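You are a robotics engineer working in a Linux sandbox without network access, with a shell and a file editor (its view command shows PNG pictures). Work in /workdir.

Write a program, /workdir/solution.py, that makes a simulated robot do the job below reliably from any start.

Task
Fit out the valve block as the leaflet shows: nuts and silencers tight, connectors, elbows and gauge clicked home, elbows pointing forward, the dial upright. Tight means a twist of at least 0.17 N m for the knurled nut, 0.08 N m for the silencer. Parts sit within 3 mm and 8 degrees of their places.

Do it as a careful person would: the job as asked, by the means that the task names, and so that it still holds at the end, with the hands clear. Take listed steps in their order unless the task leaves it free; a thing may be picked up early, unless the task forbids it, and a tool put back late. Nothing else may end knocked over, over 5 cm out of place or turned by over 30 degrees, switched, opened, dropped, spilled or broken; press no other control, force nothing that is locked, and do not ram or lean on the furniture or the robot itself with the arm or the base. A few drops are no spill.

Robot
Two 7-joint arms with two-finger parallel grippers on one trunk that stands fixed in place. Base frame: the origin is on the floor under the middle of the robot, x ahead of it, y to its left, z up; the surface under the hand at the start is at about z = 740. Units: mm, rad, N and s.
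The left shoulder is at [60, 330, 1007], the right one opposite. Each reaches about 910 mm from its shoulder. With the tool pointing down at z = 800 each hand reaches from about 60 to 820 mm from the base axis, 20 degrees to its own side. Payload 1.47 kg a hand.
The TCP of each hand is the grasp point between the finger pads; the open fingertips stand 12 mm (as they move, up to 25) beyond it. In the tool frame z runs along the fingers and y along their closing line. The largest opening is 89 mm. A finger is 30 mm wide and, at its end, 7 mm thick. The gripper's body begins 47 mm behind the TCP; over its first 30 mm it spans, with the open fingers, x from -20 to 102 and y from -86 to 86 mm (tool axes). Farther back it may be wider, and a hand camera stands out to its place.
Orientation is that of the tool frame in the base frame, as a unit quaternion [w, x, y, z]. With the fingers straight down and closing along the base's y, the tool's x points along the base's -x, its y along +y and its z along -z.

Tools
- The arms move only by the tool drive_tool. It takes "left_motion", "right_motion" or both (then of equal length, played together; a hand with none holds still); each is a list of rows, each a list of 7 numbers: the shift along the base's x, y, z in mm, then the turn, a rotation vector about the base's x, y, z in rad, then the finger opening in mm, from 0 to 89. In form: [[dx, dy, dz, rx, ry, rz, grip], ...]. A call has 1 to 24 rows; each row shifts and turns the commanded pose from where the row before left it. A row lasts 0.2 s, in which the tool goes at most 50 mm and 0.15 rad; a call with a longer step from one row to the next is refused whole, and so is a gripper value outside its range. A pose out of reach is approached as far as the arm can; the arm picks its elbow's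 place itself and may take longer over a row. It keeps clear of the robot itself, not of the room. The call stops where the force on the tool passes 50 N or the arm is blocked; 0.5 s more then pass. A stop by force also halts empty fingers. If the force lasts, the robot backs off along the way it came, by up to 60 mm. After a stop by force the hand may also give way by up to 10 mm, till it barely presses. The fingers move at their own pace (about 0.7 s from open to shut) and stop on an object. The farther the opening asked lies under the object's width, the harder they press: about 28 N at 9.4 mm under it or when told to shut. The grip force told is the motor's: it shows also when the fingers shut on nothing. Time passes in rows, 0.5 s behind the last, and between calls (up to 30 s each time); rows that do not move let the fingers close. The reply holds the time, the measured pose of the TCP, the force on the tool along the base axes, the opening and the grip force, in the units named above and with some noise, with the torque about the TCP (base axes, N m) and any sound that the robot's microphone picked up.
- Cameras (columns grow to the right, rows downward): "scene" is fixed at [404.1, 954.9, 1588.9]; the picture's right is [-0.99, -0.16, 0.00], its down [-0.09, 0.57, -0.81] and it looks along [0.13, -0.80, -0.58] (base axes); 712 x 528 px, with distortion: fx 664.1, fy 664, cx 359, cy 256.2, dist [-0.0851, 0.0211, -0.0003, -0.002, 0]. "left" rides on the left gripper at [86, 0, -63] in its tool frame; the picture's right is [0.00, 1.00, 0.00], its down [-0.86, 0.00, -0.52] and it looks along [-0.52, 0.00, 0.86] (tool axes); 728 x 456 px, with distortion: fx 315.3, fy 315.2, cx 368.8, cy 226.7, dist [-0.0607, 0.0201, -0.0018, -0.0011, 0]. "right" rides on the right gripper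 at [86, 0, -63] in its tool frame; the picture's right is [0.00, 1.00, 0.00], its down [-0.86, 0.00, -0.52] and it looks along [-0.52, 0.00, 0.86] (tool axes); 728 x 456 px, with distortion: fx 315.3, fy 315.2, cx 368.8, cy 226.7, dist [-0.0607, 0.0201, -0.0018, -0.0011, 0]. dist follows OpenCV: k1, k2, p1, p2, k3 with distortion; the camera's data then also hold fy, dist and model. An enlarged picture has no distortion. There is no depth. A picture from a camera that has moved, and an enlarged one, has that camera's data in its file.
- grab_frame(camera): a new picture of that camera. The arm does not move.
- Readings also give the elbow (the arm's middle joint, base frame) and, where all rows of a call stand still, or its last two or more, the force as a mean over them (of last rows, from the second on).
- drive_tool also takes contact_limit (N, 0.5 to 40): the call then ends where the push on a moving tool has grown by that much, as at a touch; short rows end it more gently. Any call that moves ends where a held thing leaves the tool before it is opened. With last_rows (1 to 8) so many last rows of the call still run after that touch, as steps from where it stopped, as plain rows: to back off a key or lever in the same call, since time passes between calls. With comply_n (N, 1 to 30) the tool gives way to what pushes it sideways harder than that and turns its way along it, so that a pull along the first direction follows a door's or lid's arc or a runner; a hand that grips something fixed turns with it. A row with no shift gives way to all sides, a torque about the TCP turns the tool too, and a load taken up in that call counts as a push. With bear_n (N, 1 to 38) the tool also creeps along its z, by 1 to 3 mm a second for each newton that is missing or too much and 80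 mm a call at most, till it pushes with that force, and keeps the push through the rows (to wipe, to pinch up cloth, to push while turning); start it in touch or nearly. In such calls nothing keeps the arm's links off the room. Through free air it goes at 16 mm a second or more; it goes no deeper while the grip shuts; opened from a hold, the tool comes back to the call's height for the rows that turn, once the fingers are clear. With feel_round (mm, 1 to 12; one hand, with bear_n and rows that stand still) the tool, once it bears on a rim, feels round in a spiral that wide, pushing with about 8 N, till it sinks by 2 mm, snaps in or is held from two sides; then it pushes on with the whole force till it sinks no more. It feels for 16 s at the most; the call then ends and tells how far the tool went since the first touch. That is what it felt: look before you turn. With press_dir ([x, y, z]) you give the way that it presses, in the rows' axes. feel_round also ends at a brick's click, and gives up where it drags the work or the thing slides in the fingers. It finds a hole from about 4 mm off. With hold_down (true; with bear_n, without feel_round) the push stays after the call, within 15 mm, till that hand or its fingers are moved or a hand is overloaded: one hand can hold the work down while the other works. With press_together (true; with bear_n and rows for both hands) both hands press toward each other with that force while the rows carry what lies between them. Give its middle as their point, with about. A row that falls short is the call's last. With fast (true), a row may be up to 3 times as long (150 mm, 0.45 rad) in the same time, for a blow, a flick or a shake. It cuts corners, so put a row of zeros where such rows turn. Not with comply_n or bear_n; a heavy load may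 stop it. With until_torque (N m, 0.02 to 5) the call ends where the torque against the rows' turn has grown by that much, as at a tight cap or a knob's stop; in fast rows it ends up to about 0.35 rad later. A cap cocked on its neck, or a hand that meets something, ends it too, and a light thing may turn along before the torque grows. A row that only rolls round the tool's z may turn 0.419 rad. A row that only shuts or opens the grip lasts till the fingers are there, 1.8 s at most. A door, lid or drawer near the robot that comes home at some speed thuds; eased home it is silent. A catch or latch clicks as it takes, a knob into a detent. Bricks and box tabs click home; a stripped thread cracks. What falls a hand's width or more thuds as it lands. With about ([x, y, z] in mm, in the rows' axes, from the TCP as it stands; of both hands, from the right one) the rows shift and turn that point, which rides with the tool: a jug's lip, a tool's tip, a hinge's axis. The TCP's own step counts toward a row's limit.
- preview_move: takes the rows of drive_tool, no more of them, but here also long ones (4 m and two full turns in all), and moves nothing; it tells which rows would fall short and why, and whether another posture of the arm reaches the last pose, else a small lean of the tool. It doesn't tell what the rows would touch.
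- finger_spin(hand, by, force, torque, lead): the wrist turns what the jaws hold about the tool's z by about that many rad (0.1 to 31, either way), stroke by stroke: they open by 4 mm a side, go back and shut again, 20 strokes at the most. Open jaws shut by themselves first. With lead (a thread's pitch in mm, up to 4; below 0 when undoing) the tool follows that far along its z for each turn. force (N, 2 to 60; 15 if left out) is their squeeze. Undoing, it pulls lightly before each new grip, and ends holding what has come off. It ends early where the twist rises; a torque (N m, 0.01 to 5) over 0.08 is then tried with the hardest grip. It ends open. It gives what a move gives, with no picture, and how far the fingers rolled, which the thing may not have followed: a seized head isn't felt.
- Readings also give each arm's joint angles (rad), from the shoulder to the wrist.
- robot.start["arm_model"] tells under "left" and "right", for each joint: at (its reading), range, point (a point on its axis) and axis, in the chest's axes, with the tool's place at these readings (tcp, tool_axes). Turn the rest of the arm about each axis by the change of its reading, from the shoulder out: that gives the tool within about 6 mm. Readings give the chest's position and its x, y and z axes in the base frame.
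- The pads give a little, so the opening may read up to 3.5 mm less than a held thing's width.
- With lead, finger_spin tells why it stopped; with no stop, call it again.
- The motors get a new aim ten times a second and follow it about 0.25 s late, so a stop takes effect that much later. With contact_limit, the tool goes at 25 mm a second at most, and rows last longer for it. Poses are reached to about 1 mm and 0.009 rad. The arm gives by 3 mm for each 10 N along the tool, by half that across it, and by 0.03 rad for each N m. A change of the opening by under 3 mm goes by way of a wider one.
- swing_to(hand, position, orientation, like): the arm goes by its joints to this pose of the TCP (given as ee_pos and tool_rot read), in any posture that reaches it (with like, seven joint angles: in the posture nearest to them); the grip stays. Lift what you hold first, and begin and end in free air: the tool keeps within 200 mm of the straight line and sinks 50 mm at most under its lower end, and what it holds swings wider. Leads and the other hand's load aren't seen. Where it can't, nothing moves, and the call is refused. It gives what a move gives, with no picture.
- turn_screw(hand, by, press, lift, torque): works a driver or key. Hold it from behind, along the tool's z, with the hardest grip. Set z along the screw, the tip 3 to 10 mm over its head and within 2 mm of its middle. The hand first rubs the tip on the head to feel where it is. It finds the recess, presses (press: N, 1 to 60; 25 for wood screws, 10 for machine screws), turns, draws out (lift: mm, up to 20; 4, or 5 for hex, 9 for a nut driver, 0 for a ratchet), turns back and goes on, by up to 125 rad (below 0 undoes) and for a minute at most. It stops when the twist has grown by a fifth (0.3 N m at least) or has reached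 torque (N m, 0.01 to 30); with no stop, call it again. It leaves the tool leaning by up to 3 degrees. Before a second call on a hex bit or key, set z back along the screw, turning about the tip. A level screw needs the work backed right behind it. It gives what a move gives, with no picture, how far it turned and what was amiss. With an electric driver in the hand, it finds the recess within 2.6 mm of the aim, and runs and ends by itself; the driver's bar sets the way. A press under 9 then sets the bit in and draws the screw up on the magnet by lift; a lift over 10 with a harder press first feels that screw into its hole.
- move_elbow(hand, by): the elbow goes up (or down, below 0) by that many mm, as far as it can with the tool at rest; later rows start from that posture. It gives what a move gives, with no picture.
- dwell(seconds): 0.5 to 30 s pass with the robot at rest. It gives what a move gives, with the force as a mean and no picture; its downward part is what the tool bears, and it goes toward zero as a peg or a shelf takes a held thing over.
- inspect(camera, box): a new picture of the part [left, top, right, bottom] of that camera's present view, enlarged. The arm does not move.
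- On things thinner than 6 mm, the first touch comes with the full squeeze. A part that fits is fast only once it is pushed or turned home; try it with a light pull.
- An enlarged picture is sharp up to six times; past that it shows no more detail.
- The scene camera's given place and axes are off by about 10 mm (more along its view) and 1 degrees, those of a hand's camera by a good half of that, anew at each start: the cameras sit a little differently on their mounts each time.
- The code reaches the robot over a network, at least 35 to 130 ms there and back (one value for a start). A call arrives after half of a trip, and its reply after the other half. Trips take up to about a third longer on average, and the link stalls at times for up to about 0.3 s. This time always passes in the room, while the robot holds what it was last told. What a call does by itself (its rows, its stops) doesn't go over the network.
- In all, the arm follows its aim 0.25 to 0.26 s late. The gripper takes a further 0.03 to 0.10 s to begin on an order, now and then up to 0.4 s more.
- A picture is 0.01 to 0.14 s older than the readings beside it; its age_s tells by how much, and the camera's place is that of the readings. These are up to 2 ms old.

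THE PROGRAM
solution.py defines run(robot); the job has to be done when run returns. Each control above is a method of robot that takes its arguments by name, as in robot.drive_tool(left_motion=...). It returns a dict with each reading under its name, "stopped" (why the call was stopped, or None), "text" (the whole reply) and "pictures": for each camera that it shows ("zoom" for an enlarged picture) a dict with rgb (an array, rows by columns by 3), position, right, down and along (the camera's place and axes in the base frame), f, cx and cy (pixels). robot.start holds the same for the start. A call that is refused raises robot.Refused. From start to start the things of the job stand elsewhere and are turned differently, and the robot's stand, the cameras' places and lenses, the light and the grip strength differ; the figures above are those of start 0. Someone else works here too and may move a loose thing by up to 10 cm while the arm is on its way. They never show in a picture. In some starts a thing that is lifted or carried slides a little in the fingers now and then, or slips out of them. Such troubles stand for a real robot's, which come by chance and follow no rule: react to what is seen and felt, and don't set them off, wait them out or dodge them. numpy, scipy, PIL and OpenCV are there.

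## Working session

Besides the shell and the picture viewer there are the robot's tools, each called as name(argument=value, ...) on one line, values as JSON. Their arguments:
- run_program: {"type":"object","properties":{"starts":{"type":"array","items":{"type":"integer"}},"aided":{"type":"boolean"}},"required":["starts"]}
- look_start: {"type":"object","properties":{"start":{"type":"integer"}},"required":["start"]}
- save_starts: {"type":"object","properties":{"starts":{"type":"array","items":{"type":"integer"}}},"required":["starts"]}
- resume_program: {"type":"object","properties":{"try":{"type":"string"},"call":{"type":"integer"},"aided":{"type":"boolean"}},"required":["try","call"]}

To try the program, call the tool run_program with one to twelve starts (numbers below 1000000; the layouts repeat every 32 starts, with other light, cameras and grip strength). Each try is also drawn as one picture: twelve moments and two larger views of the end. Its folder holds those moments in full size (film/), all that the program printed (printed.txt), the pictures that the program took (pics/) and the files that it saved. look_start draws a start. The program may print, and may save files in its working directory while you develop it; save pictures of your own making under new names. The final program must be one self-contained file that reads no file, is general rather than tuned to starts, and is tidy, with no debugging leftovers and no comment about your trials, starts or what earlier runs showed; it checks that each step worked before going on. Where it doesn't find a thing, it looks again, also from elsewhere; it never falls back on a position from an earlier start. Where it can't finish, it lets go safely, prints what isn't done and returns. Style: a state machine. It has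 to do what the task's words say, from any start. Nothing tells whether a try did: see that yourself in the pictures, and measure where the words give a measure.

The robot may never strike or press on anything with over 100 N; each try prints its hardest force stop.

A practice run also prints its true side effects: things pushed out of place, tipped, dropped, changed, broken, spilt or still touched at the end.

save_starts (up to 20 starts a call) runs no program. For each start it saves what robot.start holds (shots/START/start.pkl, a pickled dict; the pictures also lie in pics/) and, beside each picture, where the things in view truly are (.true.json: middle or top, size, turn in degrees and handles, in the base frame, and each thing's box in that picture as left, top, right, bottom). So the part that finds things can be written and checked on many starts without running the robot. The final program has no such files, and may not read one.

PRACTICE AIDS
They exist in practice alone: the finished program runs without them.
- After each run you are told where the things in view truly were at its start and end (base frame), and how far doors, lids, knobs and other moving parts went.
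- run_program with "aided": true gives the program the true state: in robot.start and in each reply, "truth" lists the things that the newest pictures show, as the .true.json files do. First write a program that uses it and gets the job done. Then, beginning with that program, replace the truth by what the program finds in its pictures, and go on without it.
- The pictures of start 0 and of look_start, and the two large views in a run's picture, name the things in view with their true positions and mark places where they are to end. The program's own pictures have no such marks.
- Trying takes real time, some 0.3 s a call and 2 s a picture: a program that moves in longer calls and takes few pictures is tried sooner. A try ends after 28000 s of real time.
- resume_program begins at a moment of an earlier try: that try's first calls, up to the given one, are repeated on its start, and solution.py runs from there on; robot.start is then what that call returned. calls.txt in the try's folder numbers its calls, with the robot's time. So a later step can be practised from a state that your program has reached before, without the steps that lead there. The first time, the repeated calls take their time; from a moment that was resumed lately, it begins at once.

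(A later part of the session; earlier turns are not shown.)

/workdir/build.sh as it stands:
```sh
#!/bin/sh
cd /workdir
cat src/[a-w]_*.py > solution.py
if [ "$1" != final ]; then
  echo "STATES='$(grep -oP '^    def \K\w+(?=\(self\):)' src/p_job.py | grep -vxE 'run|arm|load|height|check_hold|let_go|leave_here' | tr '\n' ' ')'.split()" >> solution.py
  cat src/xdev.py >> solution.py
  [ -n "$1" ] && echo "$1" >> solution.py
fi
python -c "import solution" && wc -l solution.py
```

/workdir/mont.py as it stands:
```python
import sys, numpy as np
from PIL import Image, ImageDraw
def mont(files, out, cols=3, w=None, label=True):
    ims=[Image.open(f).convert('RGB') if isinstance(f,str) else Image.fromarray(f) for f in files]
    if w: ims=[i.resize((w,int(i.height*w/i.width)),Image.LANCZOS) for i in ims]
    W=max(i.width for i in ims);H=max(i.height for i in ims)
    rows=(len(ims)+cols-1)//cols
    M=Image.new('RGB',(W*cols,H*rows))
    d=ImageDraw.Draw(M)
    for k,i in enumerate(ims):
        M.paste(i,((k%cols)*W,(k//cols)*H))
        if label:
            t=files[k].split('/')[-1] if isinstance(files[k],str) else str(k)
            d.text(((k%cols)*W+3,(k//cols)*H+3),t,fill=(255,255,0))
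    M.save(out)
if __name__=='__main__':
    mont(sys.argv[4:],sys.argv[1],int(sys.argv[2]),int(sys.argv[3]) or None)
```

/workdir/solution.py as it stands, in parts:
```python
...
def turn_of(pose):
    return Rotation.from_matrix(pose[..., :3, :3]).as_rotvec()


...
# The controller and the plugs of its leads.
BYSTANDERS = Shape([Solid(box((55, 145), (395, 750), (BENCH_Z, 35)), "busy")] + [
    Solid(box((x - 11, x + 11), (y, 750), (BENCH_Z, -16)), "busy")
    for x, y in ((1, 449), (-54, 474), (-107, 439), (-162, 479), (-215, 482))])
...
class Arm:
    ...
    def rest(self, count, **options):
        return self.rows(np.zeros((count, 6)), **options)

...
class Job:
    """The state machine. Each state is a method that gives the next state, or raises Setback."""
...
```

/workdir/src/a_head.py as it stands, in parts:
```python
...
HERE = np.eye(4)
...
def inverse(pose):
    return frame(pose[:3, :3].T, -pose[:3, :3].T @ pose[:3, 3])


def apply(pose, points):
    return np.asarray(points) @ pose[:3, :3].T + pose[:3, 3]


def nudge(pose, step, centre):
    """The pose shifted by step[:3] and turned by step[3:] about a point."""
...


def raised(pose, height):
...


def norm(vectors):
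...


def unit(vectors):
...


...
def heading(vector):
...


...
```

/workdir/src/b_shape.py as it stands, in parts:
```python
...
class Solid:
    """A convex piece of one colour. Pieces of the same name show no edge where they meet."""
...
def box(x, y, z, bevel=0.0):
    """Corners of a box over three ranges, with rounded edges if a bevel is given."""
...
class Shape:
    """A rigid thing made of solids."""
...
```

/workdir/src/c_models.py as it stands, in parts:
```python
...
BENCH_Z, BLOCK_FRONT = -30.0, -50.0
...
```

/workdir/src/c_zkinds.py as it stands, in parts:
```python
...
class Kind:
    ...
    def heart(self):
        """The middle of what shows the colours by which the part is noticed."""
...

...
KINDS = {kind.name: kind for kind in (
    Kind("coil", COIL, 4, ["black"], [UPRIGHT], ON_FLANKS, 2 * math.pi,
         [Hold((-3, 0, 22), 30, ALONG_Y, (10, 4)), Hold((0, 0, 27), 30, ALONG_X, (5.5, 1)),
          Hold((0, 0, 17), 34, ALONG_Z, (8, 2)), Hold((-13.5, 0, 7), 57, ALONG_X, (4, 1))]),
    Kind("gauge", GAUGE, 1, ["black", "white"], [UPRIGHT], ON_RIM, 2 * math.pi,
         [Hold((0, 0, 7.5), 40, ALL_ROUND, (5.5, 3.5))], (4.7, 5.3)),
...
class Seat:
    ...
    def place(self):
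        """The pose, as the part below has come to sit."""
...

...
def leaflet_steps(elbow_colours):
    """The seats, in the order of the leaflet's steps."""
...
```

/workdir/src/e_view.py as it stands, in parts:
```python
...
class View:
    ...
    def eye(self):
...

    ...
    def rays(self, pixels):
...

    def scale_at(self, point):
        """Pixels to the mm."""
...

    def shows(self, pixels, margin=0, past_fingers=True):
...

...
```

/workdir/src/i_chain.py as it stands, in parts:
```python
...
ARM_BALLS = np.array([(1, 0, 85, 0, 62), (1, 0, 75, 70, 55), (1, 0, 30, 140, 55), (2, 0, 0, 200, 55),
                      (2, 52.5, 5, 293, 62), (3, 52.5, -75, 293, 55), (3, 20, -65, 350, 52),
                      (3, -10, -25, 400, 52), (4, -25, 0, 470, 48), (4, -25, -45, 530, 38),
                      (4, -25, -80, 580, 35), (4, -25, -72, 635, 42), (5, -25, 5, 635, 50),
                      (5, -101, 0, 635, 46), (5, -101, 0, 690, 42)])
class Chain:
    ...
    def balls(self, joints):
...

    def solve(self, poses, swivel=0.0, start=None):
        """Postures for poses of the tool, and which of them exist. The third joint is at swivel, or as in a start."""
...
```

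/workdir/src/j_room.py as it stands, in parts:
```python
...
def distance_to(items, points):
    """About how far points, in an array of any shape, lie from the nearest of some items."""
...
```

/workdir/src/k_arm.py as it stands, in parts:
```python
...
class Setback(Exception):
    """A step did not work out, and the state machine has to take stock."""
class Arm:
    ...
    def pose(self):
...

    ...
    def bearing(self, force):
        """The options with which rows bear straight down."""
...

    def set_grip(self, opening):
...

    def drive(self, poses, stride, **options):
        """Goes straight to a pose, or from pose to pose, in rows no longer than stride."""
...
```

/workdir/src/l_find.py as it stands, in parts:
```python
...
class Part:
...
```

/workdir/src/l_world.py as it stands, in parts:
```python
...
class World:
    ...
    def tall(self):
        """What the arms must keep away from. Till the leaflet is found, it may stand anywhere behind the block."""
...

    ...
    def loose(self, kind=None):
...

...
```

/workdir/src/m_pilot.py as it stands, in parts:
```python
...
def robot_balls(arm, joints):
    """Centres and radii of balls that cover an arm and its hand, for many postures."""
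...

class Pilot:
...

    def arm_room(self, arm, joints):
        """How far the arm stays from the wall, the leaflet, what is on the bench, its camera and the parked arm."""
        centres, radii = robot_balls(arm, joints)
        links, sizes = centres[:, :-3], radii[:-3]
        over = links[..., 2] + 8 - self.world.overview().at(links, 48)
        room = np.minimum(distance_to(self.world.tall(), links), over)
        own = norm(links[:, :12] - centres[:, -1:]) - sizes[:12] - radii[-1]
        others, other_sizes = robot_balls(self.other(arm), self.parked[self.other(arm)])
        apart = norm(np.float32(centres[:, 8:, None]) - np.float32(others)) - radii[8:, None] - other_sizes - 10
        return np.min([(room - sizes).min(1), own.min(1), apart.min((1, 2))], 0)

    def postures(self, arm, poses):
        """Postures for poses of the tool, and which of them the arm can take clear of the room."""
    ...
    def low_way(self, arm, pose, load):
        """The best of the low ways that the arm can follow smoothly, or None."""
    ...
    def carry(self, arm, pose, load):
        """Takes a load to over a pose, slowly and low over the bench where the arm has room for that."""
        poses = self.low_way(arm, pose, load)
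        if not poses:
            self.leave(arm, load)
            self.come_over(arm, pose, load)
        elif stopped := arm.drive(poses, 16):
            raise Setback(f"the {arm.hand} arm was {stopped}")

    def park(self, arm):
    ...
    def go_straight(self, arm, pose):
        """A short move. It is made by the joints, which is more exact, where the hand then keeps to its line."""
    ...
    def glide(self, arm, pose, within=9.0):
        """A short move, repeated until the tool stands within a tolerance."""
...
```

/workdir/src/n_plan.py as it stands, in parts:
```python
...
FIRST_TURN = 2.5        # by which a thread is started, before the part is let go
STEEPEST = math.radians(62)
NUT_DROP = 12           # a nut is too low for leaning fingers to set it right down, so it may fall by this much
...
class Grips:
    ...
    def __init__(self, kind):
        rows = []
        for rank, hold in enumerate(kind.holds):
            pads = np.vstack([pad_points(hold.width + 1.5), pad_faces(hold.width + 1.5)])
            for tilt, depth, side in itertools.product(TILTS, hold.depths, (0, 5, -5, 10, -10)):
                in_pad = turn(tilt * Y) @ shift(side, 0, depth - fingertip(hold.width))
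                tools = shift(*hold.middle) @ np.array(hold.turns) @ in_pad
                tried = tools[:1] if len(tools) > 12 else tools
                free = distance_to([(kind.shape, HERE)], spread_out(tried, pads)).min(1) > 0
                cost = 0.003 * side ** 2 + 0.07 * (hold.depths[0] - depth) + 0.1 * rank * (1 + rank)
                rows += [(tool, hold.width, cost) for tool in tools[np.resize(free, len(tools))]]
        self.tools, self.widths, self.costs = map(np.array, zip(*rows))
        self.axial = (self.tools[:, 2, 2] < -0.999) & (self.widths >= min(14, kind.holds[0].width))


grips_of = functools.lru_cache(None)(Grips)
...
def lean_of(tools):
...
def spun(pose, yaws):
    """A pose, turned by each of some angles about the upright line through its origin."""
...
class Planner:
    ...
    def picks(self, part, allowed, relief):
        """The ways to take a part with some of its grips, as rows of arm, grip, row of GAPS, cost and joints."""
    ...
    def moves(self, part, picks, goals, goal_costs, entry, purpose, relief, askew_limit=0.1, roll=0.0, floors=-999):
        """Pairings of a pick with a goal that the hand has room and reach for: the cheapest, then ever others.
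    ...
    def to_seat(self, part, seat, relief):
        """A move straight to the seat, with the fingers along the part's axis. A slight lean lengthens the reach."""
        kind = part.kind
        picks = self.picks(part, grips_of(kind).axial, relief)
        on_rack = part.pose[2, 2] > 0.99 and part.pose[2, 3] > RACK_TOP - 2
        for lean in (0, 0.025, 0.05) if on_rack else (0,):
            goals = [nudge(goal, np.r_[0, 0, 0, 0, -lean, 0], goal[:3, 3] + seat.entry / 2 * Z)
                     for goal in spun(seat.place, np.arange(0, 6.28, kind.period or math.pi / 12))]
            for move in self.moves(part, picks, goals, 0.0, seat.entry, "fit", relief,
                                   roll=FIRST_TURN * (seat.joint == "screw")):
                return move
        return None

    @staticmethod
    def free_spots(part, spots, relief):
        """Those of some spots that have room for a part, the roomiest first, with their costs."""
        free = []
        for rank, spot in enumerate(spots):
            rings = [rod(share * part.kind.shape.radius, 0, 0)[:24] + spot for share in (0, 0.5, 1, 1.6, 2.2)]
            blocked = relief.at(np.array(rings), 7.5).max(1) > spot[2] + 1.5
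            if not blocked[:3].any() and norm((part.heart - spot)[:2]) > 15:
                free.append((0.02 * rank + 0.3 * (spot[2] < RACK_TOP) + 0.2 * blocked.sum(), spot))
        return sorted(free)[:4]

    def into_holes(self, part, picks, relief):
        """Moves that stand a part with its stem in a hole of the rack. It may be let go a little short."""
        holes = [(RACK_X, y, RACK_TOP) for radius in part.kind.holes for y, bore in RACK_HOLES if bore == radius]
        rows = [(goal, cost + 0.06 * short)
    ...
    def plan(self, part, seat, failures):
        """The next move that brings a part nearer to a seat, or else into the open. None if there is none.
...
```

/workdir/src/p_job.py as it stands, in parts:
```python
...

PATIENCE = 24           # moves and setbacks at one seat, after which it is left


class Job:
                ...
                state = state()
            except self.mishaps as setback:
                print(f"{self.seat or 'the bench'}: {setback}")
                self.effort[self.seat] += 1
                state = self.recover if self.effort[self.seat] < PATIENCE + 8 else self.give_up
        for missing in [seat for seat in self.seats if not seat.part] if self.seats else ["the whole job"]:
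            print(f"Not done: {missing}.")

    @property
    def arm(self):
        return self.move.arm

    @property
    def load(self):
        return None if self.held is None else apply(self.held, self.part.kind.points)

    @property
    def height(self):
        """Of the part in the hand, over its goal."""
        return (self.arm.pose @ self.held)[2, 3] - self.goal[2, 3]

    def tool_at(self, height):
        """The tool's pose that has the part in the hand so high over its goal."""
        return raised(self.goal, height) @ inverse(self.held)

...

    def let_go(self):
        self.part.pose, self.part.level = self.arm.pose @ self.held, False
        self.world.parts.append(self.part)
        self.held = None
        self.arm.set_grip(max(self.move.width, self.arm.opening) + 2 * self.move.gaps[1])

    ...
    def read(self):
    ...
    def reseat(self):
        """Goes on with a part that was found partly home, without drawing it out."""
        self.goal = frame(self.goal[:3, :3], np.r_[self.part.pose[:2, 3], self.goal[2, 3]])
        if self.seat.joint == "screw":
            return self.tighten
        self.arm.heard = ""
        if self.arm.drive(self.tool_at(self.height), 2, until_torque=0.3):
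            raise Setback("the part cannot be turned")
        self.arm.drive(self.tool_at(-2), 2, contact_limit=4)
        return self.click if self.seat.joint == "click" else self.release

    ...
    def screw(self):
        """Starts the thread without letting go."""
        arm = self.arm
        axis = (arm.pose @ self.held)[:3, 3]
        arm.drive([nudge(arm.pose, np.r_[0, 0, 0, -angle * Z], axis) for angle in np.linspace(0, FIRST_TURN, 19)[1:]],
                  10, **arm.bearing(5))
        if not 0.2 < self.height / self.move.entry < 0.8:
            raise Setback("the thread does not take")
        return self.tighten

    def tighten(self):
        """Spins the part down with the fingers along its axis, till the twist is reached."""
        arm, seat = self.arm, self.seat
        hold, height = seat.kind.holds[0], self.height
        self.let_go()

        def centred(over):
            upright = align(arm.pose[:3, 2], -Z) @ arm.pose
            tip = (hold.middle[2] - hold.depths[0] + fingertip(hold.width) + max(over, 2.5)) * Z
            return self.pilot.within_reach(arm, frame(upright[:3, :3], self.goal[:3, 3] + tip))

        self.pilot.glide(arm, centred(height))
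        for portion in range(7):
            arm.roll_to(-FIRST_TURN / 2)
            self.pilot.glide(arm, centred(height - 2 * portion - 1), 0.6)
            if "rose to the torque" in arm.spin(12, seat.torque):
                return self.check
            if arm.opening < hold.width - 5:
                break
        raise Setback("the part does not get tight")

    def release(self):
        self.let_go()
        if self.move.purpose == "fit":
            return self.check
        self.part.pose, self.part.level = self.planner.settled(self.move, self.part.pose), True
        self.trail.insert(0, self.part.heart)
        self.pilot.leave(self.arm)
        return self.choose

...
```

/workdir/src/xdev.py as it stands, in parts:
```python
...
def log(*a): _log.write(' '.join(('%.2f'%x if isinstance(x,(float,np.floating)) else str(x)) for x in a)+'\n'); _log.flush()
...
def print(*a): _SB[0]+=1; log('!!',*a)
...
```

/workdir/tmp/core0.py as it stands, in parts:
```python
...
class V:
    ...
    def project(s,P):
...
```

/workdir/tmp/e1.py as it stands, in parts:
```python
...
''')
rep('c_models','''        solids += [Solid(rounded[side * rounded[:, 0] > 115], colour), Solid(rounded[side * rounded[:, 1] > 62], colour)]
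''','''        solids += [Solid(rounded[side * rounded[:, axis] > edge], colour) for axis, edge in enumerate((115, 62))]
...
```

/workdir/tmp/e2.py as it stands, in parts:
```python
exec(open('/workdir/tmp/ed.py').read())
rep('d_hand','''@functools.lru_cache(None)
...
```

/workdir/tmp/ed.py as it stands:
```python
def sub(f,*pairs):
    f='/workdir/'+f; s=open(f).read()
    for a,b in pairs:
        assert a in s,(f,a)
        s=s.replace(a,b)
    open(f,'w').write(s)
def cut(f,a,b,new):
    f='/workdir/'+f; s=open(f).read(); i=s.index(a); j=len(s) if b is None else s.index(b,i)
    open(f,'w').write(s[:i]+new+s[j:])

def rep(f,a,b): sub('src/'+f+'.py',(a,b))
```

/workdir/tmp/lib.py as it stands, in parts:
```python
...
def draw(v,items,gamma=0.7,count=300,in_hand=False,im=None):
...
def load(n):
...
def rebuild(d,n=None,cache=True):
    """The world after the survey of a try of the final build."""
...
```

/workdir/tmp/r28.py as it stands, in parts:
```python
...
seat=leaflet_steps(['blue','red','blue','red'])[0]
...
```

View /workdir/tmp/m.png

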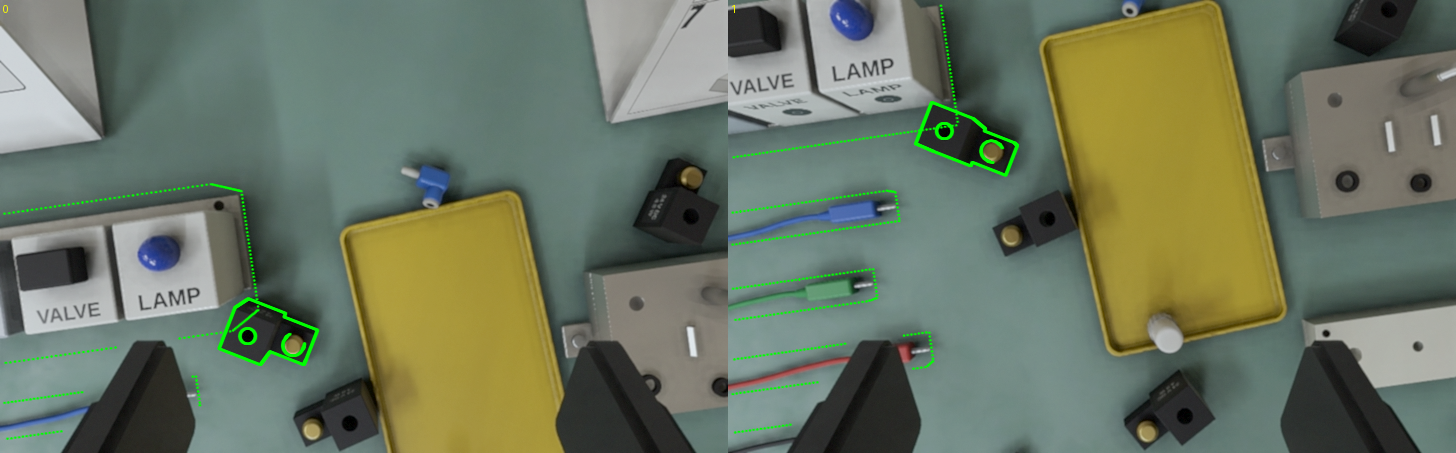

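View /workdir/tmp/m2.png

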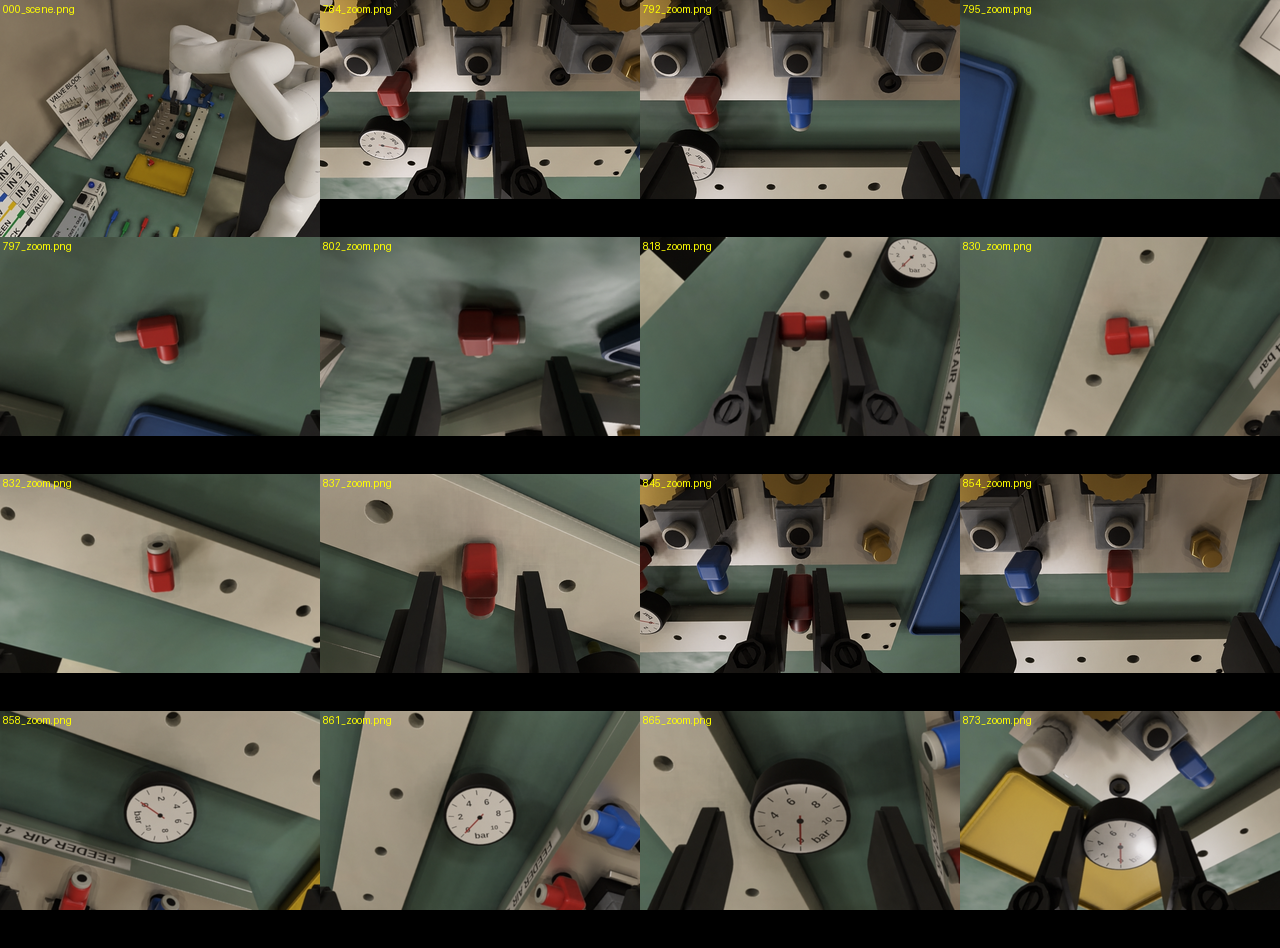

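```bash
cd /workdir && grep -A14 "# lower the silencer" runs/032_start23/log.txt | sed 's/ q \[[^]]*\] room [0-9]*//' | cut -c1-190 | head -18; cat > tmp/r31.py <<'EOF'
exec(open('/workdir/tmp/lib.py').read())
w,pi,pl,vs,view=rebuild('033_start31')
seats=leaflet_steps(['blue','red','blue','red']); part=min(w.loose(KINDS['red elbow']),key=lambda p:p.heart[1]); w.parts=[part]+w.loose(KINDS['gauge'])
for s in seats[:17]: s.part=Part(s.kind,s.pose,seat=s); w.parts.append(s.part)
print(w.leaflet[:3,3],heading(w.leaflet[:3,0]),part.heart,pi.arms[0].chain.shoulder)
a=pi.arms[0]; T0=view(802).tool; T1=view(818).tool; print(T0,T1,sep='\n')
m=pl.plan(part,seats[17],0); T=part.pose@m.tool; U=m.goal@m.tool; print(T,U,sep='\n')
a.opening=m.width; load=apply(inverse(m.tool),part.kind.points); w.parts.remove(part); a.aim=T0
way=pi.low_way(a,T1,load); j,f=pi.postures(a,np.array(way))
for P,q in list(zip(way,j))[::3]:
    c,r=robot_balls(a,q[None]); print(P[:3,3].round(),q,[(distance_to([it],c)[0]-r)[:-3].min().round() for it in w.tall()],pi.arm_room(a,q[None]).round())
EOF
cat > tmp/r30b.py <<'EOF'
exec(open('/workdir/tmp/lib.py').read())
w,pi,pl,vs,view=rebuild('033_start30')
pickle.dump([(v.rgb,v.pose,v.focal,v.middle) for v in vs],open('/workdir/tmp/v30.pkl','wb'))
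fs=sorted(int(os.path.basename(f).split('_')[0]) for f in glob.glob('/workdir/runs/033_start30/pics/*zoom.png'))
P=np.array([70.,420,0]); c=[v for v in (view(k,1) for k in fs[20:110]) if v.shows(v.project(P[None]),70)[0] and v.scale_at(P)>2.5]
pick=[c[0]]
for v in c:
    if all(norm(unit(v.eye-P)-unit(u.eye-P))>0.4 for u in pick): pick.append(v)
pick=pick[:3]+[vs[17]]; print([v.eye.round() for v in pick])
S=Shape([Solid(box((64,136),(404,750),(BENCH_Z,-24)),"busy"),Solid(box((67,133),(415,750),(BENCH_Z,15)),"metal")])
mont([draw(v,[(S,HERE)],count=2500) for v in pick],'/workdir/tmp/m.png',2,600)
EOF
(python3 tmp/r31.py > tmp/o1 2>&1 & python3 tmp/r30b.py > tmp/o2 2>&1; wait); cat tmp/o1 tmp/o2; sed -n '750,772p' runs/033_start31/calls.txt | tr '\n' ' '
```

```text
# lower the silencer at y = 130 call 62 cpu 12
    63 swing l  t93 [ 29.4 128.5  50. ] rel [ 0.59 -0.23 10.13] F [ 0.2 -0.8  0.2] Tz -0.01 w 18.10  
    64 swing l  t94 [ 29.4 128.6  50.1] rel [ 0.59 -0.13 10.23] F [-0.5  0.3  0.3] Tz -0.02 w 18.10  
    65 swing l  t95 [ 28.5 128.5  49.7] rel [-0.36 -0.13  9.83] F [-1.1  0.5  0.1] Tz 0.01 w 18.10  
    66 drive l {'contact_limit': 4} t96 [ 28.8 129.2  44.1] rel [-0.01  0.47  4.23] F [ 0.3 -0.5 -0.5] Tz 0.03 w 18.10 STOP row 6:  
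# screw the silencer at y = 130 call 66 cpu 12
    67 drive l {'bear_n': 5} t101 [ 28.2 129.3  43.8] rel [ 0.55 -0.05  3.93] F [-0.1  3.1  4.5] Tz 0.01 w 18.10  
# tighten the silencer at y = 130 call 67 cpu 12
    68 drive l  t102 [ 28.2 129.3  43.7]  F [-0.1 -0.7  0.7] Tz 0.00 w 29.70  
    69 swing l  t103 [ 28.3 129.4  43.8]  F [ 0.4 -0.2  0.6] Tz -0.02 w 29.70  
    70 swing l  t108 [ 28.7 128.5  43. ]  F [-0.1 -1.1  0.6] Tz -0.01 w 29.70  
    71 swing l  t109 [ 29.  128.5  42.1]  F [ 0.3 -0.1  0.9] Tz 0.01 w 29.70  
    72 swing l  t110 [ 29.  128.5  42.1]  F [0.6 0.2 0. ] Tz 0.01 w 29.70  
    73 swing l  t110 [ 28.3 129.7  41.7]  F [-0.6 -0.4  0.5] Tz -0.03 w 29.70  
    74 finge l {'by': 12, 'torque': 0.13} t149 [ 28.8 129.6  39.9]  F [-0.2 -0.4  0.1] Tz -0.01 w 26.20  | fingers rolled: 12.008 / strokes: 5
[190.03  71.81 -30.  ] -0.05417702845701272 [ 132.29 -188.51  -22.99] [-508.75 -240.73  237.85]
[[   0.44   -0.86   -0.25  135.82]
 [  -0.74   -0.51    0.43 -200.32]
 [  -0.5    -0.     -0.87   20.89]
 [   0.      0.      0.      1.  ]]
[[  -0.25    0.87   -0.43 -132.73]
 [   0.44    0.5     0.75  -61.45]
 [   0.86   -0.     -0.5    44.3 ]
 [   0.      0.      0.      1.  ]]
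[[   0.44   -0.86   -0.25  135.21]
 [  -0.75   -0.51    0.43 -201.44]
 [  -0.5     0.     -0.87    0.15]
 [   0.      0.      0.      1.  ]]
[[  -0.25    0.87   -0.43 -132.97]
 [   0.43    0.5     0.75  -61.89]
 [   0.87    0.     -0.5    16.59]
 [   0.      0.      0.      1.  ]]
[ 136. -200.   10.] [ 0.04  1.21 -0.35  0.73  0.73  1.61  0.77] [np.float64(18.0), np.float64(98.0)] [18.]
[ 112. -199.   10.] [-0.09  1.02  0.    1.04  0.43  1.41  0.81] [np.float64(16.0), np.float64(98.0)] [16.]
[  88. -198.   19.] [-0.09  0.9   0.    1.24  0.43  1.35  0.78] [np.float64(20.0), np.float64(98.0)] [20.]
[  65. -195.   25.] [-0.08  0.8   0.    1.4   0.44  1.29  0.76] [np.float64(24.0), np.float64(115.0)] [24.]
[  43. -192.   36.] [-0.08  0.7   0.    1.53  0.45  1.26  0.74] [np.float64(29.0), np.float64(140.0)] [29.]
[  21. -186.   37.] [-0.07  0.63  0.    1.65  0.46  1.21  0.73] [np.float64(32.0), np.float64(160.0)] [32.]
[   1. -181.   40.] [-0.09  0.59  0.    1.73  0.52  1.22  0.36] [np.float64(29.0), np.float64(173.0)] [29.]
[ -18. -174.   48.] [-0.1   0.54  0.    1.8   0.58  1.25 -0.01] [np.float64(27.0), np.float64(188.0)] [27.]
[ -36. -164.   47.] [-0.11  0.52  0.    1.86  0.63  1.27 -0.39] [np.float64(27.0), np.float64(197.0)] [27.]
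[ -53. -152.   43.] [-0.1   0.51  0.    1.91  0.68  1.28 -0.76] [np.float64(27.0), np.float64(202.0)] [27.]
[ -69. -138.   39.] [-0.1   0.51  0.    1.95  0.73  1.29 -1.13] [np.float64(28.0), np.float64(205.0)] [28.]
[ -85. -122.   30.] [-0.08  0.52  0.    1.99  0.78  1.3  -1.5 ] [np.float64(31.0), np.float64(205.0)] [31.]
[-100. -105.   45.] [-0.06  0.49  0.    2.02  0.81  1.34 -1.84] [np.float64(35.0), np.float64(216.0)] [35.]
[-114.  -87.   41.] [-0.03  0.49  0.    2.05  0.84  1.35 -2.19] [np.float64(40.0), np.float64(217.0)] [40.]
[-128.  -68.   36.] [-0.    0.51  0.    2.07  0.87  1.36 -2.54] [np.float64(46.0), np.float64(217.0)] [46.]
[array([114., 333., 130.]), array([-18., 316., 131.]), array([ 53., 482., 131.]), array([110., 304., 307.])]
750 1851.2 s swing_to 751 1852.1 s swing_to 752 1853.0 s swing_to 753 1853.8 s swing_to 754 1855.3 s drive_tool 755 1856.5 s drive_tool 756 1857.6 s drive_tool 757 1863.1 s drive_tool 758 1865.8 s drive_tool 759 1867.1 s drive_tool 760 1873.0 s drive_tool 761 1874.3 s drive_tool 762 1875.9 s drive_tool 763 1876.8 s swing_to 764 1876.9 s inspect 765 1877.9 s swing_to 766 1878.8 s swing_to 767 1879.6 s swing_to 768 1880.5 s swing_to 769 1882.9 s drive_tool 770 1884.4 s drive_tool 771 1886.1 s drive_tool 772 1887.1 s swing_to 
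```

View /workdir/tmp/m.png

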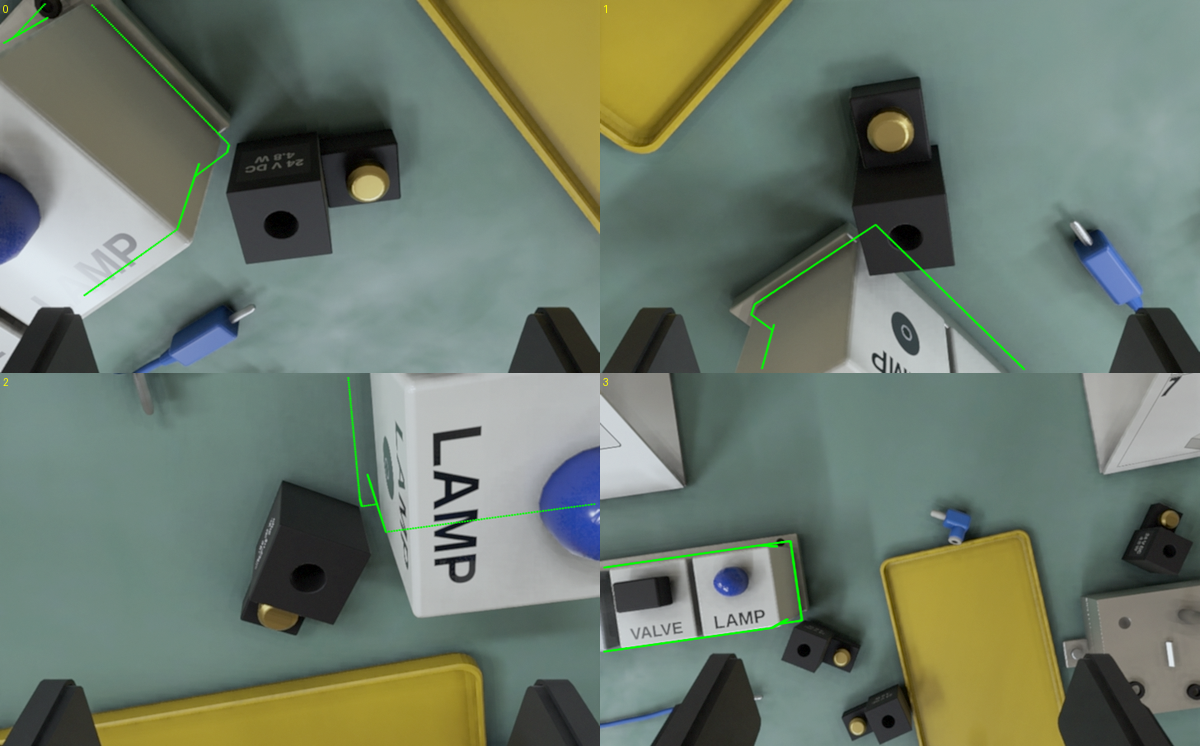

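```bash
cd /workdir && cat > tmp/e3.py <<'EOF'
exec(open('/workdir/tmp/ed.py').read())
rep('m_pilot','''    def arm_room(self, arm, joints):''','''    def wall_room(self, arm, joints):
        """How far the arm's links stay from the wall and the leaflet."""
        return (distance_to(self.world.tall(), arm.chain.balls(joints)) - ARM_BALLS[:, 4]).min(1)

    def arm_room(self, arm, joints):''')
rep('m_pilot','''        """Takes a load to over a pose, slowly and low over the bench where the arm has room for that."""
''','''        """Takes a load to over a pose, slowly and low over the bench where the arm has room for that.

        Near the wall it goes by the joints, since in rows the elbow strays.
        """
''')
rep('m_pilot','''        elif stopped := arm.drive(poses, 16):
            raise Setback(f"the {arm.hand} arm was {stopped}")
''','''            return
        near_wall = np.flatnonzero(self.wall_room(arm, self.postures(arm, np.array(poses))[0]) < 50)
        by_joints = near_wall.max(initial=-1) + 1
        for stop in poses[:by_joints][::-2][::-1]:
            self.go_straight(arm, stop)
        if stopped := arm.drive(poses[by_joints:], 16):
            raise Setback(f"the {arm.hand} arm was {stopped}")
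''')
rep('n_plan','''STEEPEST = ''','''STROKE = 1.8            # by which a leaning hand turns a part at a time
UPRIGHT_REACH = 705     # from the shoulder, seen from above
STEEPEST = ''')
rep('n_plan','''(self.widths >= min(14, kind.holds[0].width))
''','''(self.widths >= min(14, kind.holds[0].width))
        self.slanted = (np.abs(lean_of(self.tools) - math.radians(15)) < 0.01) & (self.widths == kind.holds[0].width)
''')
rep('n_plan','''                return move
        return None

    @staticmethod
    def free_spots(''','''                return move
        far = all(norm((arm.chain.shoulder - seat.place[:3, 3])[:2]) > UPRIGHT_REACH for arm in self.pilot.arms)
        return self.to_far_thread(part, seat, relief) if far and on_rack and seat.joint == "screw" else None

    def to_far_thread(self, part, seat, relief):
        """A move to a thread that an upright hand cannot reach. In mid-stroke, the wrist leans toward the shoulder."""
        grips = grips_of(part.kind)
        for pick in sorted(self.picks(part, grips.slanted, relief), key=lambda pick: pick[3]):
            arm, tool = self.pilot.arms[int(pick[0])], seat.place @ grips.tools[int(pick[1])]
            yaw = heading(arm.chain.shoulder - tool[:3, 3]) - heading(-tool[:3, 2]) + STROKE / 2
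            for move in self.moves(part, pick[None], spun(seat.place, [yaw]), 0.0, seat.entry, "fit", relief,
                                   roll=STROKE):
                return move
        return None

    @staticmethod
    def free_spots(''')
rep('p_job','''    def tool_at(self, height):''','''    @property
    def slanted(self):
        return grips_of(self.part.kind).slanted[self.move.grip]

    def tool_at(self, height):''')
rep('p_job','''    def let_go(self):''','''    def turn_in(self, angle, axis, pace, **options):
        """Turns the hand clockwise about the upright line through a point, by so much a row."""
        turns = np.linspace(0, -angle, round(angle / pace) + 1)[1:]
        return self.arm.drive([nudge(self.arm.pose, np.r_[0, 0, 0, by * Z], axis) for by in turns], 10, **options)

    def let_go(self):''')
rep('p_job','''        if self.seat.joint == "screw":
            return self.tighten
''','''        if self.seat.joint == "screw":
            return self.ratchet if self.slanted else self.tighten
''')
cut('src/p_job.py','''        arm = self.arm
        axis = (arm.pose @ self.held)''','''    def tighten(self):''','''        self.turn_in(STROKE if self.slanted else FIRST_TURN, (self.arm.pose @ self.held)[:3, 3], 0.139,
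                     **self.arm.bearing(5))
        if not 0.2 < self.height / self.move.entry < 0.8:
            raise Setback("the thread does not take")
        return self.ratchet if self.slanted else self.tighten

''')
rep('p_job','''    def release(self):''','''    def ratchet(self):
        """Screws the part down with a leaning hand, till the twist stops a stroke and then a slow one as well."""
        arm, width, height = self.arm, self.move.width, self.height
        start, stopped = self.tool_at(0), False
        self.let_go()
        for stroke in range(round(self.move.entry * 2 * math.pi / STROKE)):
            self.pilot.glide(arm, raised(start, max(height - stroke * STROKE / (2 * math.pi), 2)), 0.6)
            arm.set_grip(width - SQUEEZE)
            angle, pace = (0.7, 0.03) if stopped else (STROKE, 0.1)
            before, stopped = stopped, self.turn_in(angle, self.goal[:3, 3], pace, until_torque=self.seat.torque)
            arm.set_grip(width + 2 * self.move.gaps[1])
            if before and stopped:
                return self.check
        raise Setback("the part does not get tight")

    def release(self):''')
rep('p_job','''after which it is left
''','''after which it is left
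SQUEEZE = 5             # the fingers are set this much under a part's width to turn it without stripping its thread
''')
EOF
python3 tmp/e3.py; sed -i 's/run|arm|load|height/run|arm|load|slanted|height/' build.sh; cat >> tmp/r30b.py <<'EOF'
def tri(*obs):
    A=np.zeros((3,3)); b=np.zeros(3)
    for k,u,v in obs:
        d=unit(pick[k].rays(np.array([u,v])*728/600)); M=np.eye(3)-np.outer(d,d); A+=M; b+=M@pick[k].eye
    return np.linalg.solve(A,b).round(1)
print('plate front',tri((0,231,127),(1,248,226),(3,210,237)),'plate back',tri((1,131,301),(3,200,161)),'mod bottom',tri((0,218,140),(1,258,237)),'mod top',tri((0,190,243),(1,247,362),(2,415,242),(3,182,246)))
def lev(k,u,v,z): r=pick[k].rays(np.array([u,v])*728/600); return (pick[k].eye+r*(z-pick[k].eye[2])/r[2]).round(1)
z=tri((0,190,243),(1,247,362),(2,415,242),(3,182,246))[2]
print('top back',lev(3,172,175,z),'lamp',lev(3,131,208,z+8),lev(2,538,130,z+3),lev(3,149,208,z+3))
EOF
sed -i '/^for a in pi.arms/,/^K=/{/^K=/!d}' tmp/r28.py; cat >> tmp/r28.py <<'EOF'
for p in w.loose(K):
    t=time.time(); m=pl.plan(p,seat,0); print(p.heart,m.purpose,m.arm.hand,m.goal[:3,3],time.time()-t)
EOF
(python3 tmp/r28.py > tmp/o1 2>&1 & python3 tmp/r30b.py > tmp/o2 2>&1; wait); cut -c1-200 tmp/o1 | grep -v "^  *\[" ; cat tmp/o2
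```

```text
[ 719.66 -189.64  770.16] [('gauge', [157.0, -225.0, -3.0]), ('silencer', [-62.0, -71.0, -8.0]), ('silencer', [-229.0, -261.0, -19.0])] 18 [192.49  32.24 -30.  ]
135 Move(part=Part(kind=<__main__.Kind object at 0x7fee16539c70>, pose=array([[   1.,    0.,    0., -150.],
-90 Move(part=Part(kind=<__main__.Kind object at 0x7fee16539c70>, pose=array([[   1.,    0.,    0., -150.],
[-61.98 -71.07  -7.74] hole right [-150.  -90.  -10.] 1.4208736419677734
[-228.55 -261.01  -19.47] ground right [-136.71   29.67    0.4 ] 1.532299518585205
[array([114., 333., 130.]), array([-18., 316., 131.]), array([ 53., 482., 131.]), array([110., 304., 307.])]
plate front [ 70.9 395.1 -25. ] plate back [141.  394.4 -28.3] mod bottom [ 69.9 401.7 -23.1] mod top [ 71.6 401.1  34.1]
top back [128.  398.9  34.1] lamp [108.2 428.7  42.1] [ 96.3 429.8  37.1] [106.4 418.   37.1]
```

```bash
cd /workdir && python3 - <<'EOF'
exec(open('/workdir/tmp/ed.py').read())
rep('c_models','''BYSTANDERS = Shape([Solid(box((55, 145), (395, 750), (BENCH_Z, 35)), "busy")] + [
''','''BYSTANDERS = Shape([Solid(box(x, (y, 750), (BENCH_Z, top)), "busy")
                    for x, y, top in (((68, 143), 393, -24), ((68, 132), 399, 36), ((90, 126), 414, 56))] + [
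''')
EOF
cat > tmp/r30.py <<'EOF'
exec(open('/workdir/tmp/lib.py').read())
w,pi,pl,vs,view=rebuild('033_start30')
print([(p.kind.name,p.heart.round().tolist(),p.support) for p in w.parts if p.kind.name in('coil',)],len(w.parts))
p=max(w.loose(KINDS['coil']),key=lambda p:p.heart[1]); m=pl.plan(p,leaflet_steps(['blue','red']*2)[2],0); print(m.part is p,m.purpose,m.arm.hand,m.width,m.gaps,m.tool,m.goal[:3,3])
EOF
cat > tmp/r30c.py <<'EOF'
exec(open('/workdir/tmp/lib.py').read())
ims=[]
for n in (0,2,3,4,5,6,7,8,9):
    F,vs,tags=load(n); P=np.array([70.,470,0])
    v=min(vs,key=lambda v:norm(v.project(P)-v.size/2)); ims.append(draw(v,[(BYSTANDERS,HERE)],count=2500))
mont(ims,'/workdir/tmp/m.png',3,430)
EOF
(python3 tmp/r30.py > tmp/o1 2>&1 & python3 tmp/r30c.py > tmp/o2 2>&1; wait); cat tmp/o1 tmp/o2
cat > tmp/pick.py <<'EOF'
_START=int(os.getcwd().split('start')[-1]) if 'start' in os.getcwd() else 0
SQUEEZE={28:5,60:4,92:7}.get(_START,5)
_read=Job.read
def _only(s):
    r=_read(s)
    s.seats=[s.seats[k] for k in {28:[0],30:[2],31:[15,17]}[_START%32]]
    if _START%32==31: s.seats=s.seats[1:]; s.trail=[min(s.world.loose(s.seats[0].kind),key=lambda p:p.heart[1]).heart]
    return r
Job.read=_only
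_ti=Job.turn_in
def _turn_in(s,*a,**k):
    p=s.arm.pose; r=_ti(s,*a,**k); log('    turned',turn_of(s.arm.pose@inverse(p))[2])
    if r: s.arm.rest(3)
    return r
Job.turn_in=_turn_in
EOF
./build.sh "_MAXSB=3; _MAXC=260" && cat tmp/pick.py >> solution.py
```

```text
[('coil', [-174.0, 267.0, -16.0], np.float32(0.8672641)), ('coil', [40.0, 389.0, -16.0], np.float32(0.7749114)), ('coil', [-26.0, 342.0, -16.0], np.float32(0.708917)), ('coil', [88.0, 85.0, -16.0], np.float32(0.62341064))] 19
True ground left 30 (6.0, 6.0) [[-1.    0.    0.   -8.  ]
 [ 0.    1.    0.    0.  ]
 [ 0.    0.   -1.   36.67]
 [ 0.    0.    0.    1.  ]] [-143.79   70.54  -10.  ]
2793 solution.py
```

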